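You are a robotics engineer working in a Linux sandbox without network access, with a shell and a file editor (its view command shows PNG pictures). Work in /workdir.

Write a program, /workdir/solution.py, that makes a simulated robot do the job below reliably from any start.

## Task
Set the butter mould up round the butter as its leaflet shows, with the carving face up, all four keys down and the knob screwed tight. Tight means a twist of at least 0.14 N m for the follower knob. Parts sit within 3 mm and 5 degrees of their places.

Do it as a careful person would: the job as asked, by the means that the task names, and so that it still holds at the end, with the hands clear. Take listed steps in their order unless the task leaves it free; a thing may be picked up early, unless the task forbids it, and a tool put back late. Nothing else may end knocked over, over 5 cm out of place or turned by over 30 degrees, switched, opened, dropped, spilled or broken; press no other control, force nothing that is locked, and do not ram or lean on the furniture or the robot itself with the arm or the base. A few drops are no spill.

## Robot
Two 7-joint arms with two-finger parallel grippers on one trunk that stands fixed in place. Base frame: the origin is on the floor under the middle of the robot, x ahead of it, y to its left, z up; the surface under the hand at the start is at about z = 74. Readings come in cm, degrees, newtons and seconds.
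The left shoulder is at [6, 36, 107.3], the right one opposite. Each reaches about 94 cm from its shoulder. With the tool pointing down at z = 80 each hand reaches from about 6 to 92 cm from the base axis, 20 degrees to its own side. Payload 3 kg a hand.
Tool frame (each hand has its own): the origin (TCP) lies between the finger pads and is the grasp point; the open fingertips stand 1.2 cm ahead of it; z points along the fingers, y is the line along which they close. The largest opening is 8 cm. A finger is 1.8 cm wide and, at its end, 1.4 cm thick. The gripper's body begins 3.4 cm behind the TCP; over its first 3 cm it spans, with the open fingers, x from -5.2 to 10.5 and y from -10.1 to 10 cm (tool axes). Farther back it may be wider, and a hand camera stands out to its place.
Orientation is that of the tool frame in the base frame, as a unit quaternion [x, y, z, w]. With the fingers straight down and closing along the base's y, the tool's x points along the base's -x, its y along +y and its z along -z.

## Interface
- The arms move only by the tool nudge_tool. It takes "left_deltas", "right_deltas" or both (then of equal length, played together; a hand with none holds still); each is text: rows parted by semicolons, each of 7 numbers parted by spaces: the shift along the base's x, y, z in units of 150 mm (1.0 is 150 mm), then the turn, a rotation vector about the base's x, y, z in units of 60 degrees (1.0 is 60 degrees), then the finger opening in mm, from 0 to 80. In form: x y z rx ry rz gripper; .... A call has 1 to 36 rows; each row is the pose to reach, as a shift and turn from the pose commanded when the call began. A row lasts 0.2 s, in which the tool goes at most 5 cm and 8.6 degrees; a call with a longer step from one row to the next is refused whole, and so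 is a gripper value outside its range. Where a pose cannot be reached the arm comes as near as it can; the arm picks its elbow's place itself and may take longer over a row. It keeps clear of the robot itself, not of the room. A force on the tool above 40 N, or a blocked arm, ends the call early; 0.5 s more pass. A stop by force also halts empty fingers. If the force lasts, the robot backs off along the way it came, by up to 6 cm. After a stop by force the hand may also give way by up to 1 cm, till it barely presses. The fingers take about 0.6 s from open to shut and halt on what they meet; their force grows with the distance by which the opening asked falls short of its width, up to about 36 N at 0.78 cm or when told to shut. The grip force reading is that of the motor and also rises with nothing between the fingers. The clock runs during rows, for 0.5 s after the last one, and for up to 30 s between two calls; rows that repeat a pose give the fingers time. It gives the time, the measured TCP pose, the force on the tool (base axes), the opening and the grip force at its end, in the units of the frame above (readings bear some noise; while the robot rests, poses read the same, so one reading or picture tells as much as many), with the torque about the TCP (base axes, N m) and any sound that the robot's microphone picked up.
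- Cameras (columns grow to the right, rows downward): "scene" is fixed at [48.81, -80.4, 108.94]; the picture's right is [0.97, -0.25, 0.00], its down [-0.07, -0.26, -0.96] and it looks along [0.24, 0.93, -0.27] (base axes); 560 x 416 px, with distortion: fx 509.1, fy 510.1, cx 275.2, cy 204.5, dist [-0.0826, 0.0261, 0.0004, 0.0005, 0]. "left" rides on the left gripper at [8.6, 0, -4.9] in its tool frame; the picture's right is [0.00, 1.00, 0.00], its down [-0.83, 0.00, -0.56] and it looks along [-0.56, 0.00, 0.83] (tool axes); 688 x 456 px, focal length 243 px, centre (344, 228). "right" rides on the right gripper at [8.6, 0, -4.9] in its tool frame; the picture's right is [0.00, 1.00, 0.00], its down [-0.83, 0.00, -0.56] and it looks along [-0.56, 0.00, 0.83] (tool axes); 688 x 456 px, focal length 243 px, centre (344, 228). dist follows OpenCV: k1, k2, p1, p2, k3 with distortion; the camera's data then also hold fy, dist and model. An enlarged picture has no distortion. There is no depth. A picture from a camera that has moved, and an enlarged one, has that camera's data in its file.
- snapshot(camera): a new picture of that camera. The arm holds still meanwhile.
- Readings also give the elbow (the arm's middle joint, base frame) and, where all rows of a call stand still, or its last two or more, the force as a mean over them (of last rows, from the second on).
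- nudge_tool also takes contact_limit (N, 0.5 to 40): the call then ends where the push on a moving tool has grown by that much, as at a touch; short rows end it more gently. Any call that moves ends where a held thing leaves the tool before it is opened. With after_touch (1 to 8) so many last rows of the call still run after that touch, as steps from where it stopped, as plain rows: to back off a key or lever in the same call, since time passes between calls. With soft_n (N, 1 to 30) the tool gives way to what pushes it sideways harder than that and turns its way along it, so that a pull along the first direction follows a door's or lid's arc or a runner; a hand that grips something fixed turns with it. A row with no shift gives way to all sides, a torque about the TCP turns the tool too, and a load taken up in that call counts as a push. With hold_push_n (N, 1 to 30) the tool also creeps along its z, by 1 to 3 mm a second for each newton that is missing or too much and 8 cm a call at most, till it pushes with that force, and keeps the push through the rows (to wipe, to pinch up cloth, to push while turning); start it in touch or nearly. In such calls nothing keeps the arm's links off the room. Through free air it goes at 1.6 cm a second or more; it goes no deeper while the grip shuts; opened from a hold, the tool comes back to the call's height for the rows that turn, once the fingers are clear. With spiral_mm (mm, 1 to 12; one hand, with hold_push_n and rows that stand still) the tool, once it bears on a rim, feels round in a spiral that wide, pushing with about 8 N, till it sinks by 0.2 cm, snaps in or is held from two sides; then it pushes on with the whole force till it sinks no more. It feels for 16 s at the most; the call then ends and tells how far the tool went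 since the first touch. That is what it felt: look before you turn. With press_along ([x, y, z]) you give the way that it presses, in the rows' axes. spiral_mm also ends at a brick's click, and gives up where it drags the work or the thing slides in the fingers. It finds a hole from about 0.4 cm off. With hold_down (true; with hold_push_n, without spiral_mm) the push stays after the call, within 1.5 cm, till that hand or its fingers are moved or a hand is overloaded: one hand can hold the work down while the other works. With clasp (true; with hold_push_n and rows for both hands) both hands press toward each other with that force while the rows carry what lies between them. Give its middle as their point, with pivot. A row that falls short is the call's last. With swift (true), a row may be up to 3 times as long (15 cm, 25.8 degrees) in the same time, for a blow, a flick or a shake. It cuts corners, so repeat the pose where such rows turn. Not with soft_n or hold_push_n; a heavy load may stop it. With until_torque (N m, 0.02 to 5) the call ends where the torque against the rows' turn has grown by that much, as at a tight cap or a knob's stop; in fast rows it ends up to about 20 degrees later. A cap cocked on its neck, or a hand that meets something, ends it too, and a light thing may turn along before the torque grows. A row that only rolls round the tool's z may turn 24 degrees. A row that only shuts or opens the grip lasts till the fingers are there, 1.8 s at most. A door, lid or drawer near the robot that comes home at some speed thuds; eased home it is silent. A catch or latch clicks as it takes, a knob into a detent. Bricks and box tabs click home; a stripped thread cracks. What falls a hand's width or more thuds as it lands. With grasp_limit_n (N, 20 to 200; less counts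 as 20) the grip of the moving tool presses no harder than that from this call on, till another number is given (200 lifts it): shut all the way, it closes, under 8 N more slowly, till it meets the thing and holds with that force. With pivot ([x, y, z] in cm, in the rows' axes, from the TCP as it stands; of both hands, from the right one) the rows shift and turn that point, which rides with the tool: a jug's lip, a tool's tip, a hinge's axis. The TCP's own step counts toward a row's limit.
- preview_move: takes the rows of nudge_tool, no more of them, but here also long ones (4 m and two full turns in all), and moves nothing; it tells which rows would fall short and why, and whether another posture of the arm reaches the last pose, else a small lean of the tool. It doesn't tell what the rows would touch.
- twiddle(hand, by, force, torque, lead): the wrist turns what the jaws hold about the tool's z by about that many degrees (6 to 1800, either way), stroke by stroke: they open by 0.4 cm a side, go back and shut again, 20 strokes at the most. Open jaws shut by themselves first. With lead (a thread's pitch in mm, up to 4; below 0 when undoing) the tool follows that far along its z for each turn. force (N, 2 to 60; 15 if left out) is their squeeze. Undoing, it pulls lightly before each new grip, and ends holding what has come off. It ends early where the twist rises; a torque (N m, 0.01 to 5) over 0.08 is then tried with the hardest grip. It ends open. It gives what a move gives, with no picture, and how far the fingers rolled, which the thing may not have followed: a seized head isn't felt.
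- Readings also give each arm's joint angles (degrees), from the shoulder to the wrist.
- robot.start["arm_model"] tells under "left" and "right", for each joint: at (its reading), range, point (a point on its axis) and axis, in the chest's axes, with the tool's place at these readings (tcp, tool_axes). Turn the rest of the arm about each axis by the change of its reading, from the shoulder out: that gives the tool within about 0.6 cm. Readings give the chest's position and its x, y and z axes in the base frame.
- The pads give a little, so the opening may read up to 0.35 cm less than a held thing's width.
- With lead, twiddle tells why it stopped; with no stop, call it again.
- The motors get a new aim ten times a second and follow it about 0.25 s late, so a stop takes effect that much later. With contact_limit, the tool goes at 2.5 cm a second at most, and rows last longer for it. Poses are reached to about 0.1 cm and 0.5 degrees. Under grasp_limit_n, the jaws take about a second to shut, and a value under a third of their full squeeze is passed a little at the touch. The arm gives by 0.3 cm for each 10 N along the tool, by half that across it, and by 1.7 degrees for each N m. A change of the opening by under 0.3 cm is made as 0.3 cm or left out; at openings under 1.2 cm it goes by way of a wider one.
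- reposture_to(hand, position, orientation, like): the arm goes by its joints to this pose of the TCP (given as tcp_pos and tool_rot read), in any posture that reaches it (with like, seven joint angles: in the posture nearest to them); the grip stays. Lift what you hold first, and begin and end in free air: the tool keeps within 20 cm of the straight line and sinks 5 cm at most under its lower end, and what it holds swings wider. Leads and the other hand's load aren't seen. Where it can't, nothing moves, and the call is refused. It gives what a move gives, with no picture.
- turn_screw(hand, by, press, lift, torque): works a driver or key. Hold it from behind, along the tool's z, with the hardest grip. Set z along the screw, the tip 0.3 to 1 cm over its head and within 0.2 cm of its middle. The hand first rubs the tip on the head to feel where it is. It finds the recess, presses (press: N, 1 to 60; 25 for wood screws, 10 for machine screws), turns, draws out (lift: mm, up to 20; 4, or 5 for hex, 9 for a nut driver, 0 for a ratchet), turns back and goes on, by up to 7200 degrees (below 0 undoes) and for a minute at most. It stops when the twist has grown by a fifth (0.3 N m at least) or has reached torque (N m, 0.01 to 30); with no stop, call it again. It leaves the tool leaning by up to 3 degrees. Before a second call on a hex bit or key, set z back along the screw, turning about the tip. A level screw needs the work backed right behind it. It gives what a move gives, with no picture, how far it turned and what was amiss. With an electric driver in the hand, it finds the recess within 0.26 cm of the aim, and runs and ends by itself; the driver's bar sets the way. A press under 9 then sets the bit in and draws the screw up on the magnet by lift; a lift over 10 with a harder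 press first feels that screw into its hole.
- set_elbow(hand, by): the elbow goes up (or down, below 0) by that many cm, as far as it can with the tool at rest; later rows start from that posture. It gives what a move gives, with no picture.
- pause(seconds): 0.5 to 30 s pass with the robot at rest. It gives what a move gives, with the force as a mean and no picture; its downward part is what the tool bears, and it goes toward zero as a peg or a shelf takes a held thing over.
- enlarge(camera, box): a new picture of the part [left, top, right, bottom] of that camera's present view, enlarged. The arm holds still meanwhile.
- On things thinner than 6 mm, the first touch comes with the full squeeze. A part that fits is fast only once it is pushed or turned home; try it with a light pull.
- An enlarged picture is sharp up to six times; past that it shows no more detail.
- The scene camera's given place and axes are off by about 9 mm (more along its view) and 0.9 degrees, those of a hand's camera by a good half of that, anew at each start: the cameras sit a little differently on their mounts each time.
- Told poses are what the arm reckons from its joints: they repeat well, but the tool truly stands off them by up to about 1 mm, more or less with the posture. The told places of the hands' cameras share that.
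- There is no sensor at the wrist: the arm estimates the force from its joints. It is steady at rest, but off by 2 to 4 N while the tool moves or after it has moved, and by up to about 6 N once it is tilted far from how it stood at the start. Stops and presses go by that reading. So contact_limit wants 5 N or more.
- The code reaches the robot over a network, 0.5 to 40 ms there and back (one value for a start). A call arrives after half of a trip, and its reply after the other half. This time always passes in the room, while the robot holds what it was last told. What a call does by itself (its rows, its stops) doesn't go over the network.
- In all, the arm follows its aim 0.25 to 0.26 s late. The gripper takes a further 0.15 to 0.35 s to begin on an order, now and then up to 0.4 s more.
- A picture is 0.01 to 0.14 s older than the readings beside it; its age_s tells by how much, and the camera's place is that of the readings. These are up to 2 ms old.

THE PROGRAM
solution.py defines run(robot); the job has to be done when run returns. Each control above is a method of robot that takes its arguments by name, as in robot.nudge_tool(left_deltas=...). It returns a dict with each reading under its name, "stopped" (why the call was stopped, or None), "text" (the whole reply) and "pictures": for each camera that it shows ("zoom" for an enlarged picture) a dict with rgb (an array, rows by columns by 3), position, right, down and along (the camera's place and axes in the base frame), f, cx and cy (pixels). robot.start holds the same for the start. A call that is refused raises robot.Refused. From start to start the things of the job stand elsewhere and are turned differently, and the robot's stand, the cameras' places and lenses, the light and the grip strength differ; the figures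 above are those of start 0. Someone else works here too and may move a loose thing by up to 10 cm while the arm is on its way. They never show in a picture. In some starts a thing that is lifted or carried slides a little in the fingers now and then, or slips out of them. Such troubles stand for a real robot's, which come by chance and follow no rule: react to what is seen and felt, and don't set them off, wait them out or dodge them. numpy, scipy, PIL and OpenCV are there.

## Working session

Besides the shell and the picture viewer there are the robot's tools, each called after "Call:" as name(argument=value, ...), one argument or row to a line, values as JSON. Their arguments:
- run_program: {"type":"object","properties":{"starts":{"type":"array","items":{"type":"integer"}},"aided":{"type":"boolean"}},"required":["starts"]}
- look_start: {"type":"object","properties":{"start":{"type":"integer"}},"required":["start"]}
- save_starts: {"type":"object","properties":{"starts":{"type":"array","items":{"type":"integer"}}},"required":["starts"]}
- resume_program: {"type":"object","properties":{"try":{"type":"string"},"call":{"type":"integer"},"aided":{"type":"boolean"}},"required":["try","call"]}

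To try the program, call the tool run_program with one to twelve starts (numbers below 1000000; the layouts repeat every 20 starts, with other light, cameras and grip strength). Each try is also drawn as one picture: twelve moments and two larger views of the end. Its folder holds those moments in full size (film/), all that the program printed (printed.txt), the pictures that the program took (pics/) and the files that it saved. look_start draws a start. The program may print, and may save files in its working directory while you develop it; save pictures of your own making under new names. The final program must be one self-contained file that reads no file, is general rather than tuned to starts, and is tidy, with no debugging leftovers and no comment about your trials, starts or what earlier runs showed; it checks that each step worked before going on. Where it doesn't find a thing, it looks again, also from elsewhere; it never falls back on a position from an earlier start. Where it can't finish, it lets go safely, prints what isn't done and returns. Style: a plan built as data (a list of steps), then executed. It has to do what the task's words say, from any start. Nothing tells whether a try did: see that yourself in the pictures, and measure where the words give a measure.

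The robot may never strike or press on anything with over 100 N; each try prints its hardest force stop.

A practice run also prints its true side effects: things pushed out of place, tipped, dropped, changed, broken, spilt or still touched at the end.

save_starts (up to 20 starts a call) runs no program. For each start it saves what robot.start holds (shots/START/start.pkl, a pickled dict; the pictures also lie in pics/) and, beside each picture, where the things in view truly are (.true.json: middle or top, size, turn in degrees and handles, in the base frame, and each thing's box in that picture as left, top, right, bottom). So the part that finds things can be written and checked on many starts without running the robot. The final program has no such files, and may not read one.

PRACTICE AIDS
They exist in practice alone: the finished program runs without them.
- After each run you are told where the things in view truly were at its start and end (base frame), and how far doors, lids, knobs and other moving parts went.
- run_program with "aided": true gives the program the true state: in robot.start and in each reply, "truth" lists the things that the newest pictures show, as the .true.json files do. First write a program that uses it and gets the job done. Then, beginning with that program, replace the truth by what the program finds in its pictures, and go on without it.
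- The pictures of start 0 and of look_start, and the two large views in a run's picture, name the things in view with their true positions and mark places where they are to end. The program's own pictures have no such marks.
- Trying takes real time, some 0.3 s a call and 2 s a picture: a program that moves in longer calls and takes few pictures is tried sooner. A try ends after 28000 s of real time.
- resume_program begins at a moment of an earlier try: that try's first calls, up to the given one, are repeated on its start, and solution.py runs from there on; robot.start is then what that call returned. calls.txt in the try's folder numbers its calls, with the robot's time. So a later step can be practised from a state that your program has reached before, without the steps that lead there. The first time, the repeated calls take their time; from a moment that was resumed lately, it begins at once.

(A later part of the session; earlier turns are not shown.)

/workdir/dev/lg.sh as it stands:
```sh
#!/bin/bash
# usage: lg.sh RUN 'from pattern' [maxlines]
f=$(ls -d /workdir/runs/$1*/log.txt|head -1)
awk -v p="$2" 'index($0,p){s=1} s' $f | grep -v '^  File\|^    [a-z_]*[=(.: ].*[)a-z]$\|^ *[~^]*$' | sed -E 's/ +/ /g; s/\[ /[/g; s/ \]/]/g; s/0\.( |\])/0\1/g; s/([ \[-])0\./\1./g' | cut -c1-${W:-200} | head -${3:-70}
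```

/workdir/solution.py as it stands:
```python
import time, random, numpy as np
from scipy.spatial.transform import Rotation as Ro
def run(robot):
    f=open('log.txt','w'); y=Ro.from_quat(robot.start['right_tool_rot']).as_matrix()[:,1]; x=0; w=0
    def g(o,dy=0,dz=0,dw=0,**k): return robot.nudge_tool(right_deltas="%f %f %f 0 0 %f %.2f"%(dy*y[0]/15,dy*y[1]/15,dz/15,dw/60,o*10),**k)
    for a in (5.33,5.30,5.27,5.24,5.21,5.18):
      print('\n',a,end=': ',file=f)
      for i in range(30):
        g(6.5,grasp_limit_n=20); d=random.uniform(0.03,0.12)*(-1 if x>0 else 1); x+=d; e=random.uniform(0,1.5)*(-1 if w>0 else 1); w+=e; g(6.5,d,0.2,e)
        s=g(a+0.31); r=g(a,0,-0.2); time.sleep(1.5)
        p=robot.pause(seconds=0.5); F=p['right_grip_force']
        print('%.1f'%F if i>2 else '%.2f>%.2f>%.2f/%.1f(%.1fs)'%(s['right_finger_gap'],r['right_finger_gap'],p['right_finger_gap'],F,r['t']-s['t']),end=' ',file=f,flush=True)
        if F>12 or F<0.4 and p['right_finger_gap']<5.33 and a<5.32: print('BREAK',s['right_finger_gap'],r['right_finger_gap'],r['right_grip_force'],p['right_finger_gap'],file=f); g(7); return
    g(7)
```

```bash
cd /workdir && cat runs/048*/log.txt
```

```text
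 5.33: 5.57>5.38>5.38/2.7(1.2s) 5.63>5.38>5.38/1.7(1.3s) 5.63>5.38>5.38/0.9(1.2s) 2.6 2.3 1.7 3.4 2.4 2.6 1.8 0.2 2.7 2.2 3.4 3.6 2.3 2.4 1.9 2.8 2.3 3.7 3.7 2.5 1.3 2.5 2.8 1.0 3.4 2.5 1.3 
 5.3: 5.63>5.18>5.18/3.7(0.7s) 5.60>5.34>5.34/1.8(1.3s) 5.63>5.22>5.22/3.8(1.2s) 4.4 4.2 3.9 2.1 2.9 3.8 6.3 2.3 2.3 2.3 1.9 3.8 3.3 4.2 4.4 2.4 2.2 4.2 2.4 2.6 2.3 3.9 2.3 2.8 1.8 1.4 2.9 
 5.27: 5.54>5.34>5.31/2.3(1.2s) 5.54>5.31>5.31/2.2(1.2s) 5.60>5.18>5.18/3.5(1.3s) 3.8 3.3 4.2 4.1 3.5 2.7 2.1 0.0 BREAK 5.63 4.74 15.0 5.25
```

```bash
cd /workdir && cat > dev/bx.py <<'E'
import time, random, numpy as np
def run(robot):
    f=open('log.txt','w')
    def g(o,dz=0,**k): return robot.nudge_tool(right_deltas="0 0 %f 0 0 0 %.2f"%(dz/15,o*10),**k)
    def end(r):
        time.sleep(2); p=robot.pause(seconds=0.5); return p['right_finger_gap'],p['right_grip_force'],r['right_finger_gap']
    def two(a,s=0.31,lim=20):
        g(a+1.0,grasp_limit_n=lim); g(a+s,0.2); time.sleep(0.6); return end(g(a,-0.2))
    def staged(a,step):
        g(a+0.3+3*step,grasp_limit_n=20); g(a+0.3+3*step,0.2); return end(g(a,-0.2))
    def only(a):
        g(a+1.0,grasp_limit_n=20); g(a+0.31); return end(g(a))
    P=eval(PLAN)
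    w=5.37; est=[w]*3; res={k:[] for k in P}; n=0
    for i in range(N):
        k=list(P)[i%len(P)]; d,proc=P[k]
        gap,F,mid=proc(w-d)
        if F<0.5 and gap<w-0.04:
            res[k].append('T'); print('T',i,k,'w %.2f'%w,gap,mid,file=f,flush=True); n+=1
            if n>=4: break
            a=gap-0.3
            while a>2.5:
                gap,F,_=two(a)
                if F>0.9: break
                a-=0.1
            else: break
            w=gap+F/25; est=[w]
        else:
            res[k].append('B' if gap<w-d-0.005 else '.')
            if res[k][-1]=='.': est.append(gap+F/25); w=np.mean(est[-12:])
            res.setdefault(k+'F',[]).append((res[k][-1],F))
    for k in P:
        print(k,''.join(res[k]),*['%s %.1f'%(c,np.mean([F for x,F in res.get(k+'F',[]) if x==c] or 0)) for c in '.B'],file=f)
    print('w %.2f'%w,file=f); g(7)
E
(echo 'N=240; PLAN="""{"two.10":(.10,two),"two.13":(.13,two),"two.16":(.16,two),"two.16/200":(.16,lambda a,two=two:two(a,lim=200)),"staged.16":(.16,lambda a,s=staged:s(a,0.59))}"""'; cat dev/bx.py) > solution.py
```

```text
(no output)
```

Call:
resume_program(
  try="044_start69",
  call=128,
)

```text
start 69: the program ran to its end; ended at 603 s after 197 calls; force stops 0; side effects: bm butter broken; picture: runs/049_start69/film.png
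truly, at the start (base frame, cm): mould sole middle [76.8, -2.7, 75.4], turned -91.0 degrees; mould end middle [71.3, 36.7, 78.5], turned -94.0 degrees; mould side middle [82.7, 26.9, 78.0], turned -94.0 degrees; mould end middle [70.9, 30.7, 78.5], turned -94.0 degrees; mould side middle [88.1, 26.5, 78.0], turned -94.0 degrees; mould key middle [75.9, 23.8, 77.2], turned -94.0 degrees; mould key middle [75.5, 17.8, 77.2], turned -94.0 degrees; mould key middle [70.9, 24.2, 77.2], turned -94.0 degrees; mould key middle [70.5, 18.2, 77.2], turned -94.0 degrees; carved print plate middle [76.9, -34.5, 75.8], turned -102.0 degrees; butter block middle [87.7, -20.0, 77.4], turned -8.0 degrees; mould follower middle [59.1, -24.9, 76.5], turned 54.0 degrees; follower knob middle [64.7, 25.3, 77.6], turned -79.0 degrees; mould parts board middle [75.9, -26.6, 74.6], turned -92.0 degrees; mould rack middle [76.2, 27.3, 74.9], turned -94.0 degrees; striped shirt middle [77.2, 54.6, 77.0], its own corners (two of the hem, then the upper outer ends) [[78.3, 51.4, 74.9], [79.0, 54.0, 74.1], [85.8, 60.4, 74.1], [67.2, 51.8, 74.2]], the middle of its top edge [75.5, 58.9, 74.2], 21% lying open
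truly, at the end (base frame, cm): mould sole middle [64.7, -0.4, 75.4], turned -91.0 degrees; mould end middle [64.8, 7.4, 79.5], turned 89.0 degrees; mould side middle [82.7, 26.9, 78.0], turned -94.0 degrees; mould end middle [64.5, -8.3, 79.5], turned 89.0 degrees; mould side middle [88.1, 26.5, 78.0], turned -94.0 degrees; mould key middle [75.9, 23.8, 77.2], turned -94.0 degrees; mould key middle [75.5, 17.8, 77.2], turned -94.0 degrees; mould key middle [70.9, 24.2, 77.2], turned -94.0 degrees; mould key middle [70.5, 18.2, 77.2], turned -94.0 degrees; carved print plate middle [64.7, -0.5, 77.1], turned -91.0 degrees; butter block middle [88.3, -20.1, 77.4], turned -8.0 degrees; mould follower middle [59.0, -24.8, 76.5], turned 55.0 degrees; follower knob middle [64.9, 25.3, 77.6], turned -18.0 degrees; mould parts board middle [75.9, -26.6, 74.6], turned -92.0 degrees; mould leaflet middle [109.8, -2.1, 87.3], turned -90.0 degrees; striped shirt middle [77.2, 54.6, 77.0], its own corners (two of the hem, then the upper outer ends) [[78.3, 51.4, 74.9], [79.0, 54.0, 74.1], [85.8, 60.4, 74.1], [67.2, 51.8, 74.2]], the middle of its top edge [75.5, 58.9, 74.2], 21% lying open
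```

```bash
cd /workdir && cat runs/049*/log.txt
```

```text
T 13 two.16/200 w 5.37 5.22 4.67
T 28 two.16/200 w 5.04 4.9 4.9
T 38 two.16/200 w 4.79 4.67 4.67
T 45 two.10 w 4.56 4.48 4.48
two.10 B........T . 2.1 B 4.9
two.13 B........ . 2.3 B 3.8
two.16 ......... . 2.5 B 0.0
two.16/200 ..TB.TBT. . 2.3 B 4.2
staged.16 ........B . 2.7 B 1.2
w 4.56
```

```bash
cd /workdir && python3 - <<'E'
s=open('dev/bx.py').read()
s=s.replace("    P=eval(PLAN)\n","""    def made(a,ask=0.12):
        g(a+1.0,grasp_limit_n=20); g(a+0.3,0.2); time.sleep(0.6); return end(g(a+ask,-0.2))
    def back(a,s=0.31,up=0.13):
        g(a+1.0,grasp_limit_n=20); g(a+s,0.2); time.sleep(0.6)
        return end(robot.nudge_tool(right_deltas="0 0 %f 0 0 0 %.2f; 0 0 %f 0 0 0 %.2f"%(-0.1/15,a*10,-0.2/15,(a+up)*10)))
    P=eval(PLAN,locals()|globals())
""")
s=s.replace("res[k].append('B' if gap<w-d-0.005 else '.')","res[k].append('B' if gap<w-d+0.02 else 'o' if F<1.2 else '.'); res.setdefault(k+'L',[]).append('%.2f/%.1f'%(gap,F))")
s=s.replace("    print('w %.2f'","        print('   ',*res.get(k+'L',[])[:10],file=f)\n    print('w %.2f'")
s=s.replace("if res[k][-1]=='.': est","if res[k][-1]=='.' and n: est")
open('dev/bx.py','w').write(s)
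E
(echo 'N=120; PLAN="""{"made":(.25,made),"back":(.25,back),"back.5":(.25,lambda a:back(a,0.5))}"""'; cat dev/bx.py) > solution.py
```

```text
(no output)
```

Call:
resume_program(
  try="044_start69",
  call=128,
)

```text
start 69: the program ran to its end; ended at 322 s after 33 calls; force stops 0; side effects: bm butter broken; picture: runs/050_start69/film.png
truly, at the start (base frame, cm): mould sole middle [76.8, -2.7, 75.4], turned -91.0 degrees; mould end middle [71.3, 36.7, 78.5], turned -94.0 degrees; mould side middle [82.7, 26.9, 78.0], turned -94.0 degrees; mould end middle [70.9, 30.7, 78.5], turned -94.0 degrees; mould side middle [88.1, 26.5, 78.0], turned -94.0 degrees; mould key middle [75.9, 23.8, 77.2], turned -94.0 degrees; mould key middle [75.5, 17.8, 77.2], turned -94.0 degrees; mould key middle [70.9, 24.2, 77.2], turned -94.0 degrees; mould key middle [70.5, 18.2, 77.2], turned -94.0 degrees; carved print plate middle [76.9, -34.5, 75.8], turned -102.0 degrees; butter block middle [87.7, -20.0, 77.4], turned -8.0 degrees; mould follower middle [59.1, -24.9, 76.5], turned 54.0 degrees; follower knob middle [64.7, 25.3, 77.6], turned -79.0 degrees; mould parts board middle [75.9, -26.6, 74.6], turned -92.0 degrees; mould rack middle [76.2, 27.3, 74.9], turned -94.0 degrees; striped shirt middle [77.2, 54.6, 77.0], its own corners (two of the hem, then the upper outer ends) [[78.3, 51.4, 74.9], [79.0, 54.0, 74.1], [85.8, 60.4, 74.1], [67.2, 51.8, 74.2]], the middle of its top edge [75.5, 58.9, 74.2], 21% lying open
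truly, at the end (base frame, cm): mould sole middle [64.7, -0.4, 75.4], turned -91.0 degrees; mould end middle [64.8, 7.4, 79.5], turned 89.0 degrees; mould side middle [82.7, 26.9, 78.0], turned -94.0 degrees; mould end middle [64.5, -8.3, 79.5], turned 89.0 degrees; mould side middle [88.1, 26.5, 78.0], turned -94.0 degrees; mould key middle [75.9, 23.8, 77.2], turned -94.0 degrees; mould key middle [75.5, 17.8, 77.2], turned -94.0 degrees; mould key middle [70.9, 24.2, 77.2], turned -94.0 degrees; mould key middle [70.5, 18.2, 77.2], turned -94.0 degrees; carved print plate middle [64.7, -0.5, 77.1], turned -91.0 degrees; butter block middle [88.0, -20.0, 77.4], turned -8.0 degrees; mould follower middle [59.1, -24.9, 76.5], turned 54.0 degrees; follower knob middle [64.9, 25.3, 77.6], turned -18.0 degrees; mould parts board middle [75.9, -26.6, 74.6], turned -92.0 degrees; mould leaflet middle [109.8, -2.1, 87.3], turned -90.0 degrees; striped shirt middle [77.2, 54.6, 77.0], its own corners (two of the hem, then the upper outer ends) [[78.3, 51.4, 74.9], [79.0, 54.0, 74.1], [85.8, 60.4, 74.1], [67.2, 51.8, 74.2]], the middle of its top edge [75.5, 58.9, 74.2], 21% lying open
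```

```bash
cd /workdir && cat runs/050*/log.txt
```

```text
T 0 made w 5.37 5.22 5.22
T 1 back w 5.04 4.93 4.93
T 2 back.5 w 4.82 4.74 4.74
T 4 back w 4.70 4.54 4.54
made T. . 2.7 B 0.0
    4.61/2.7
back TT . 0.0 B 0.0
   
back.5 T . 0.0 B 0.0
   
w 4.70
```

```bash
cd /workdir && for r in 029 030 031 032; do echo "== $r"; tail -n +3 runs/$r*/solution.py | cut -c1-170 | head -12; head -c 900 runs/$r*/log.txt; echo; done
```

```text
== 029
    f=open('log.txt','w')
    def g(*os,dz=0,**k):
        r=robot.nudge_tool(right_deltas="; ".join("0 0 %f 0 0 0 %.2f"%(dz/15,o*10) for o in os),**k); g.r=r
        return r['right_finger_gap'],r['right_grip_force'],r['t'],r['stopped']
    def mv(dz,o,n=4):
        r=robot.nudge_tool(right_deltas="; ".join("0 0 %f 0 0 0 %.2f"%(dz/15*(i+1)/n,o*10) for i in range(n)))
        p=robot.pause(seconds=3)
        return p['right_finger_gap'],p['right_grip_force'],p['right_ft_force'][2],r['stopped']
    for o,n in ((5.2,25),(5.1,25),(5.0,25)):
        line=[]
        for k in range(n):
            t=g(7.0)[2]; a=g(o)
5.2 2.8(1.3) 3.2(1.1) 3.6(1.5) 3.2(1.6) 3.0(1.4) 16.3(0.9) TRIGGER 5 (5.0, 16.3, 270.4, None)

== 030
    f=open('log.txt','w')
    def g(*os,dz=0,**k):
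        r=robot.nudge_tool(right_deltas="; ".join("0 0 %f 0 0 0 %.2f"%(dz/15,o*10) for o in os),**k); g.r=r
        return r['right_finger_gap'],r['right_grip_force'],r['t'],r['stopped']
    def mv(dz,o,n=4):
        r=robot.nudge_tool(right_deltas="; ".join("0 0 %f 0 0 0 %.2f"%(dz/15*(i+1)/n,o*10) for i in range(n)))
        p=robot.pause(seconds=3)
        return p['right_finger_gap'],p['right_grip_force'],p['right_ft_force'][2],r['stopped']
    for k in range(40):
        t=g(8.0 if k%2 else 5.9)[2]; a=g(5.15,dz=0.12*(-1)**k); line=['%.1f:%.2f/%.1f'%(a[2]-t,a[0],a[1])]
        for i in range(3):
            p=robot.pause(seconds=0.5); line.append('%.2f/%.1f'%(p['right_finger_gap'],p['right_grip_force']))
1.4:4.86/14.7 5.20/0.1 4.85/14.3 5.19/0.9 | 1.2:5.08/3.5 5.08/3.0 5.08/3.4 5.08/2.7
1.2:5.08/3.1 5.08/3.1 5.08/3.1 5.08/3.2 | 1.3:5.08/2.9 5.07/3.0 5.07/2.7 5.07/3.0
1.3:5.08/2.8 5.08/3.0 5.08/2.9 5.08/2.4 | 1.3:5.08/3.1 5.08/2.6 5.08/3.1 5.08/2.8
1.2:5.08/3.2 5.08/3.2 5.08/3.3 5.08/3.1 | 1.2:5.07/2.7 5.08/3.1 5.07/3.3 5.07/3.2
1.3:5.08/3.2 5.08/2.9 5.08/3.3 5.08/2.6 | 1.3:5.08/2.9 5.08/3.7 5.08/3.5 5.08/2.9
1.3:5.08/2.4 5.08/3.6 5.08/3.0 5.08/2.7 | 1.2:4.85/14.7 5.19/0.9 5.19/0.9 5.19/0.7
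1.2:5.07/3.1 5.07/3.2 5.07/3.0 5.07/2.8 | 1.3:5.07/3.3 5.07/2.9 5.07/3.1 5.07/3.3
1.3:5.07/3.9 5.07/3.4 5.07/2.8 5.07/2.9 | 1.3:5.07/2.8 5.07/2.8 5.07/3.1 5.07/2.4
1.2:5.07/3.1 5.07/3.1 5.07/2.6 5.07/3.1 | 1.2:5.07/2.7 5.07/3.0 5.07/3.2 5.07/3.2
1.3:4.83/14.0 5.17/0.7 5.19/0.5 5.19/0.6 | 1.3:5.07/2.9 5.07/2.7 5.07/3.0 5.07/2.9
1.2:5.07/3.2 5.07/2.7 5.07/2.5 5.07/3.0 | 1.2:5.07/2.9 5.07/2.6 5.07/2.9 5.0
== 031
    f=open('log.txt','w')
    def g(*os,dz=0,**k):
        r=robot.nudge_tool(right_deltas="; ".join("0 0 %f 0 0 0 %.2f"%(dz/15,o*10) for o in os),**k); g.r=r
        return r['right_finger_gap'],r['right_grip_force'],r['t'],r['stopped']
    def mv(dz,o,n=4):
        r=robot.nudge_tool(right_deltas="; ".join("0 0 %f 0 0 0 %.2f"%(dz/15*(i+1)/n,o*10) for i in range(n)))
        p=robot.pause(seconds=3)
        return p['right_finger_gap'],p['right_grip_force'],p['right_ft_force'][2],r['stopped']
    import numpy as np
    def width(w):
        while w>2:
            g(w+0.6); a=g(w)
c1 w 4.80 med 5.5 err 0.12 [(0.9, 1), (1.1, 3), (1.6, 3), (1.7, 2), (1.8, 9), (1.9, 5), (2.0, 4), (2.1, 2), (2.2, 1)] odd 1.1s/3.1/0.05/0 1.0s/2.6/0.10/0 1.8s/0.3/0.05/0 0.9s/2.1/0.01/0 1.4s/3.0/-0.05/0 1.4s/3.6/-0.05/0 1.4s/3.1/-0.05/0 1.0s/3.8/-0.05/0 1.4s/3.0/-0.05/0 1.4s/2.8/-0.05/0 1.4s/3.3/-0.05/0 1.0s/15.4/-0.29/0 1.3s/17.2/-0.20/1 1.7s/18.6/-0.13/1 1.8s/18.7/-0.13/1 1.4s/18.1/-0.14/1 1.8s/4.1/0.16/0 1.0s/8.1/0.07/0 1.2s/7.6/0.07/0 1.0s/7.9/0.07/0
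c2 w 4.86 med 3.45 err 0.01 [(1.0, 1), (1.2, 11), (1.3, 18), (1.4, 1)] odd 1.3s/2.9/0.07/1 1.4s/18.4/-0.08/1 1.2s/17.3/-0.21/1 1.1s/16.7/-0.21/1 0.9s/7.5/0.03/0 1.4s/17.6/-0.18/1 1.3s/16.7/-0.21/1 1.3s/16.7/-0.21/1 1.4s/17.0/-0.21/1 1.1s/16.9/-0.21/1 1.2s/16.0/-0.24/1 1.4s/3.2/0.01/1 1.4s/16.9/-0.21/1 1.2s/16.1/-0.21/1 1.4s/17.4/-0.21/1 1.3s/16.9/-0.21/1 1.3s/16.8/-0.21/1 1.3s/16.5/-0.21/1 1.4s/17.2/-0.21/1
c3 w 4.86 med 3.5 err 0.02 [(0
== 032
    f=open('log.txt','w')
    def g(*os,dz=0,**k):
        r=robot.nudge_tool(right_deltas="; ".join("0 0 %f 0 0 0 %.2f"%(dz/15,o*10) for o in os),**k); g.r=r
        return r['right_finger_gap'],r['right_grip_force'],r['t'],r['stopped']
    def mv(dz,o,n=4):
        r=robot.nudge_tool(right_deltas="; ".join("0 0 %f 0 0 0 %.2f"%(dz/15*(i+1)/n,o*10) for i in range(n)))
        p=robot.pause(seconds=3)
        return p['right_finger_gap'],p['right_grip_force'],p['right_ft_force'][2],r['stopped']
    for o in (4.9,):
        for i in range(50):
            t=g(7.8)[2]; p=robot.pause(seconds=4); a=g(o)
            print('%.1f/%.2f/%.1f'%(a[2]-p['t'],a[0],a[1]),end=' ',file=f,flush=True)
1.1/5.08/8.6 1.7/5.04/10.0 1.4/5.04/10.8 1.5/4.90/12.6 1.3/5.00/7.4 1.4/4.93/0.1 (4.93, 0.1, -0.2, None) (4.93, 0.0, 1.6, None)
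```

```bash
cd /workdir && cat > dev/by.py <<'E'
import time, random, numpy as np
from scipy.spatial.transform import Rotation as Ro
def run(robot):
    f=open('log.txt','w'); y=Ro.from_quat(robot.start['right_tool_rot']).as_matrix()[:,1]; x=0; w=0
    def g(o,dz=0,dy=0,dw=0,**k): return robot.nudge_tool(right_deltas="%f %f %f 0 0 %f %.2f"%(dy*y[0]/15,dy*y[1]/15,dz/15,dw/60,o*10),**k)
    for i in range(N):
        g(7.0,grasp_limit_n=20); d=random.uniform(0.03,0.12)*(-1 if x>0 else 1); x+=d; e=random.uniform(0,1.2)*(-1 if w>0 else 1); w+=e; g(7.0,0,d,e)
        last=0
        for a in STEPS:
            g(a+0.9); g(a+0.31,0.2); time.sleep(0.6); r=g(a,-0.2); time.sleep(1.0)
            p=robot.pause(seconds=0.5); F=p['right_grip_force']; gap=p['right_finger_gap']
            if F<0.5 and a<5.29 or min(gap,r['right_finger_gap'])<5.0: print('BREAK',a,r['right_finger_gap'],r['right_grip_force'],gap,F,file=f); g(7); return
            if F>3.3 and gap<a+0.02: print('%.2f>%.2f/%.1f'%(a,gap,F),end=' ',file=f,flush=True); break
        else: print('none',end=' ',file=f)
    g(7)
E
(echo 'N=40; STEPS=[5.40,5.36,5.33,5.30,5.28,5.26,5.24,5.225,5.21,5.195,5.18,5.165,5.15,5.135,5.12]'; cat dev/by.py) > solution.py
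```

```text
(no output)
```

Call:
resume_program(
  try="044_start69",
  call=128,
)

```text
start 69: the program ran to its end; ended at 1310 s after 715 calls; force stops 0; side effects: bm butter broken; picture: runs/051_start69/film.png
truly, at the start (base frame, cm): mould sole middle [76.8, -2.7, 75.4], turned -91.0 degrees; mould end middle [71.3, 36.7, 78.5], turned -94.0 degrees; mould side middle [82.7, 26.9, 78.0], turned -94.0 degrees; mould end middle [70.9, 30.7, 78.5], turned -94.0 degrees; mould side middle [88.1, 26.5, 78.0], turned -94.0 degrees; mould key middle [75.9, 23.8, 77.2], turned -94.0 degrees; mould key middle [75.5, 17.8, 77.2], turned -94.0 degrees; mould key middle [70.9, 24.2, 77.2], turned -94.0 degrees; mould key middle [70.5, 18.2, 77.2], turned -94.0 degrees; carved print plate middle [76.9, -34.5, 75.8], turned -102.0 degrees; butter block middle [87.7, -20.0, 77.4], turned -8.0 degrees; mould follower middle [59.1, -24.9, 76.5], turned 54.0 degrees; follower knob middle [64.7, 25.3, 77.6], turned -79.0 degrees; mould parts board middle [75.9, -26.6, 74.6], turned -92.0 degrees; mould rack middle [76.2, 27.3, 74.9], turned -94.0 degrees; striped shirt middle [77.2, 54.6, 77.0], its own corners (two of the hem, then the upper outer ends) [[78.3, 51.4, 74.9], [79.0, 54.0, 74.1], [85.8, 60.4, 74.1], [67.2, 51.8, 74.2]], the middle of its top edge [75.5, 58.9, 74.2], 21% lying open
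truly, at the end (base frame, cm): mould sole middle [64.7, -0.4, 75.4], turned -91.0 degrees; mould end middle [64.8, 7.4, 79.5], turned 89.0 degrees; mould side middle [82.7, 26.9, 78.0], turned -94.0 degrees; mould end middle [64.5, -8.3, 79.5], turned 89.0 degrees; mould side middle [88.1, 26.5, 78.0], turned -94.0 degrees; mould key middle [75.9, 23.8, 77.2], turned -94.0 degrees; mould key middle [75.5, 17.8, 77.2], turned -94.0 degrees; mould key middle [70.9, 24.2, 77.2], turned -94.0 degrees; mould key middle [70.5, 18.2, 77.2], turned -94.0 degrees; carved print plate middle [64.7, -0.5, 77.1], turned -91.0 degrees; butter block middle [89.1, -20.2, 77.4], turned -8.0 degrees; mould follower middle [58.8, -24.8, 76.5], turned 55.0 degrees; follower knob middle [64.9, 25.3, 77.6], turned -18.0 degrees; mould parts board middle [75.9, -26.6, 74.6], turned -92.0 degrees; mould leaflet middle [109.8, -2.1, 87.3], turned -90.0 degrees; striped shirt middle [77.2, 54.6, 77.0], its own corners (two of the hem, then the upper outer ends) [[78.3, 51.4, 74.9], [79.0, 54.0, 74.1], [85.8, 60.4, 74.1], [67.2, 51.8, 74.2]], the middle of its top edge [75.5, 58.9, 74.2], 21% lying open
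```

```bash
cd /workdir && cat runs/051*/log.txt
```

```text
5.28>5.18/3.9 5.28>5.18/4.3 5.30>5.18/3.9 5.24>5.18/3.8 5.30>5.22/3.4 5.30>5.18/3.7 5.28>5.18/3.4 5.24>5.18/3.7 5.28>5.18/3.5 5.30>5.18/3.7 5.33>5.22/3.8 5.30>5.18/3.9 none 5.24>5.18/3.6 5.26>5.18/4.3 5.28>5.18/4.1 5.36>5.22/3.5 5.26>5.18/3.6 5.33>5.18/3.9 5.28>5.18/3.7 5.26>5.18/3.4 5.28>5.18/4.2 5.30>5.18/4.2 5.33>5.22/3.7 5.26>5.18/3.8 5.28>5.18/3.9 5.26>5.18/4.6 5.28>5.18/4.3 5.33>5.22/3.9 5.28>5.18/3.4 BREAK 5.21 4.67 15.5 5.18 0.2
```

```bash
cd /workdir && for d in runs/*/; do [ -f $d/log.txt ] && l=$(grep -m1 'grip left .*0.00 gap' $d/log.txt | sed 's/.*N//') && r=$(grep -m1 'grip right .*0.00 gap' $d/log.txt | sed 's/.*N//') && [ -n "$l$r" ] && echo -n "$(basename $d | cut -c1-3,10-):$l/$r  "; done; echo; grep -h "grip_gently\|grip right [45]" runs/019_start42/log.txt runs/019_start5*/log.txt | head; grep -n "pause\|snapshot" runs/019_start42/calls.txt | sed -n 30,40p | tr '\n' ' '
```

```text
0110: 35.6 /  0120: 36.6 / 35.4   0133: 29.3 / 28.7   01413: 40.0 / 40.1   01613: 39.9 / 39.7   01713: 40.0 / 39.3   01821: 34.1 / 33.8   01822: 36.3 / 36.4   01827: 25.2 / 25.4   01941: 40.9 / 40.8   01942: 22.3 / 21.5   01952: 20.2 / 19.6   01954: 26.1 / 25.6   04462: 39.8 / 40.0   04469: 33.9 / 34.0   04472: 35.9 / 35.9   04474: 41.1 / 41.3   
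  grip right 5.28 gap 5.25 N 0.3 
  grip right 4.98 gap 5.10 N 4.7 
  grip right 5.28 gap 5.30 N 0.2 
  grip right 4.98 gap 5.13 N 4.5 
  grip right 5.28 gap 5.23 N 3.1 
  grip right 5.63 gap 5.62 N 0.0 
  grip right 5.13 gap 5.18 N 4.2 
  grip right 5.26 gap 5.26 N 0.0 
127:127 270.4 s snapshot 129:129 272.5 s snapshot 133:133 276.4 s snapshot 136:136 284.6 s snapshot 138:138 288.5 s snapshot 143:143 295.7 s snapshot 146:146 300.1 s snapshot 148:148 304.1 s snapshot 150:150 305.8 s snapshot 152:152 310.5 s snapshot 156:156 314.6 s snapshot 
```

```bash
cd /workdir && for r in 019_start54 019_start52; do W=170 dev/lg.sh $r 'fit_part butter' 14 | grep -v 'confirm\|examine'; done; n=$(grep -o 'fit_part butter 0 call [0-9]*' runs/019_start54/log.txt | head -1 | awk '{print $5}'); sed -n "$n,$((n+26))p" runs/019_start54/calls.txt | tr '\n' ';' | sed 's/nudge_tool/n/g'
```

```text
 > fit_part butter 0 call 98 t 199.9
 * right [84.72 -32.64 93.75] F [-.6, 1.0, -1.1] gap 7.99 .0 ['stops so far: 1, the hardest at 40 N']
 * right [82.57 -34.43 93.8] F [-1.4, .1, 1.8] gap 7.99 .0 ['stops so far: 1, the hardest at 40 N']
 choose_pick butter@[90.41 -32.31 77.42]/139/t0 [right,G(p[1.17 0 2.77] z[-.34 0 -.94] y[0 -1. 0] w5.4 r0 o7.800000000000001)] J[71.1 18.95 47.92 56.99] 
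 * right [88.36 -30.6 89.3] F [-.2, 1.5, .2] gap 7.99 .1 ['stops so far: 1, the hardest at 40 N']
 * right [88.32 -30.54 82.3] F [1.7, -1.4, 1.4] gap 7.99 .2 ['stops so far: 1, the hardest at 40 N']
 * right [89.52 -31.55 78.05] F [-.1, -.8, .5] gap 7.99 .1 ['stops so far: 1, the hardest at 40 N']
 * right [89.52 -31.54 78.12] F [.0, -.8, .6] gap 5.23 3.1 ['stops so far: 1, the hardest at 40 N']
 grip right 5.28 gap 5.23 N 3.1 
 * right [89.52 -31.54 78.12] F [.4, -.6, .3] gap 5.62 .0 ['stops so far: 1, the hardest at 40 N']
 grip right 5.63 gap 5.62 N .0 
 > fit_part butter 0 call 95 t 192.2
 choose_pick butter@[87.81 -32.93 77.36]/106/t1 [right,G(p[0 0 2.3] z[-.17 0 -.98] y[0 1. 0] w5.4 r8 o8.0)] J[70.68 9.99 50.29 -97.41] 
 > draw_nearer butter@[87.81 -32.93 77.36]/106/t1 call 99 t 198.8
 choose_pick butter@[79.78 -36.64 77.17]/106/t8 [right,G(p[0 0 2.3] z[0 0 -1.] y[0 1. 0] w5.4 r0 o7.800000000000001)] J[65.84 10.47 49.16 -115.19] 
 grip right 5.28 gap 5.30 N .2 
 grip right 4.98 gap 5.13 N 4.5 
 measure_hold v40 tcp[-.01 -.02 2.42] lean[-0 -0 -1.] but 67/86 true[.04 -.04 -.06] 
 measure_hold v41 tcp[-.01 -.02 2.43] lean[-0 -0 -1.] but 70/86 true[-.06 0 -.02] 
 measure off[.11 -.01 7.4 .29 -.02 .62] F[.9 -.1 -1.2] ae[.11 -.01 .03] 
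98 199.9 s enlarge;99 203.4 s n;100 203.4 s enlarge;101 206.8 s n;102 206.8 s enlarge;103 212.2 s n;104 212.2 s enlarge;105 215.7 s n;106 215.7 s snapshot;107 218.4 s n;108 219.7 s n;109 220.9 s n;110 222.0 s n;111 223.7 s n;112 225.0 s n;113 225.0 s snapshot;114 230.6 s n;115 232.2 s n;116 232.2 s snapshot;117 235.7 s n;118 235.8 s snapshot;119 237.5 s n;120 237.5 s snapshot;121 238.7 s n;122 240.2 s n;123 241.2 s n;124 241.2 s snapshot;
```

```bash
cd /workdir && cat > solution.py <<'E'
import time, numpy as np
def run(robot):
    f=open('log.txt','w')
    def g(o,dz=0,**k): return robot.nudge_tool(right_deltas="0 0 %f 0 0 0 %.2f"%(dz/15,o*10),**k)
    def rd(r): return '%.2f/%.1f'%(r['right_finger_gap'],r['right_grip_force'])
    T=0
    for a in np.arange(5.36,4.85,-0.04):
        print('\n%.2f:'%a,end=' ',file=f)
        for i in range(4):
            g(a+0.9,grasp_limit_n=20); g(a+0.31,0.2); time.sleep(0.6); r=g(a,-0.2); time.sleep(1.0)
            p=[robot.pause(seconds=0.5) for _ in range(3)]; F=np.mean([q['right_grip_force'] for q in p])
            print(('(%s)'%rd(r) if r['right_grip_force']>7 else '')+'%.2f/%.1f'%(p[-1]['right_finger_gap'],F),end=' ',file=f,flush=True)
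            T+=r['right_grip_force']>9 or F>9
        if T>=2: break
    g(7)
E
```

```text
(no output)
```

Call:
resume_program(
  try="019_start54",
  call=107,
)

```text
start 54: the program ran to its end; ended at 383 s after 121 calls; force stops 1, the hardest at 40 N; side effects: none; picture: runs/052_start54/film.png
truly, at the start (base frame, cm): mould sole middle [77.1, -4.4, 75.4], turned -88.0 degrees; mould end middle [71.2, 39.1, 78.5], turned -89.0 degrees; mould side middle [83.3, 30.3, 78.0], turned -89.0 degrees; mould end middle [71.3, 33.1, 78.5], turned -89.0 degrees; mould side middle [88.8, 30.4, 78.0], turned -89.0 degrees; mould key middle [76.8, 26.7, 77.2], turned -89.0 degrees; mould key middle [76.9, 20.7, 77.2], turned -89.0 degrees; mould key middle [71.8, 26.6, 77.2], turned -89.0 degrees; mould key middle [71.9, 20.6, 77.2], turned -89.0 degrees; carved print plate middle [78.3, -30.5, 75.8], turned -84.0 degrees; butter block middle [90.4, -32.4, 77.4], turned -41.0 degrees; mould follower middle [65.2, -26.1, 76.8], turned -10.0 degrees; follower knob middle [59.1, 20.8, 76.2], turned -134.0 degrees; mould rack middle [76.8, 30.2, 74.9], turned -89.0 degrees; mould parts board middle [78.3, -30.5, 74.6], turned -84.0 degrees; striped shirt middle [77.1, 54.6, 77.0], its own corners (two of the hem, then the upper outer ends) [[78.3, 51.4, 74.9], [79.0, 54.0, 74.1], [85.8, 60.4, 74.1], [67.2, 51.9, 74.2]], the middle of its top edge [75.5, 59.0, 74.2], 21% lying open
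truly, at the end (base frame, cm): mould sole middle [66.3, 0.4, 75.4], turned -87.0 degrees; mould end middle [65.9, 8.2, 79.5], turned 93.0 degrees; mould side middle [83.3, 30.3, 78.0], turned -89.0 degrees; mould end middle [66.8, -7.5, 79.5], turned 93.0 degrees; mould side middle [88.8, 30.4, 78.0], turned -89.0 degrees; mould key middle [76.8, 26.7, 77.2], turned -89.0 degrees; mould key middle [76.9, 20.7, 77.2], turned -89.0 degrees; mould key middle [71.8, 26.6, 77.2], turned -89.0 degrees; mould key middle [71.9, 20.6, 77.2], turned -89.0 degrees; carved print plate middle [66.4, 0.4, 77.1], turned -86.0 degrees; butter block middle [90.6, -32.5, 77.4], turned -41.0 degrees; mould follower middle [65.2, -26.1, 76.8], turned -10.0 degrees; follower knob middle [59.1, 20.8, 76.2], turned -134.0 degrees; mould parts board middle [78.3, -30.5, 74.6], turned -84.0 degrees; mould leaflet middle [108.8, -0.3, 87.3], turned -91.0 degrees; striped shirt middle [77.1, 54.6, 77.0], its own corners (two of the hem, then the upper outer ends) [[78.3, 51.4, 74.9], [79.0, 54.0, 74.1], [85.8, 60.4, 74.1], [67.2, 51.9, 74.2]], the middle of its top edge [75.5, 59.0, 74.2], 21% lying open
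```

```bash
cd /workdir && cat runs/052*/log.txt
```

```text
5.36: 5.40/1.3 5.40/0.3 5.40/0.1 5.38/1.9 
5.32: 5.38/2.0 5.35/2.3 5.23/3.0 5.21/3.5 
5.28: 4.94/5.6 5.33/2.2 5.18/2.8 5.16/3.2 
5.24: 5.16/3.5 4.90/6.1 5.30/2.8 5.26/1.3 
5.20: 5.26/2.3 5.23/2.4 (4.87/16.4)5.23/1.0 (4.87/16.9)5.23/6.6 
```

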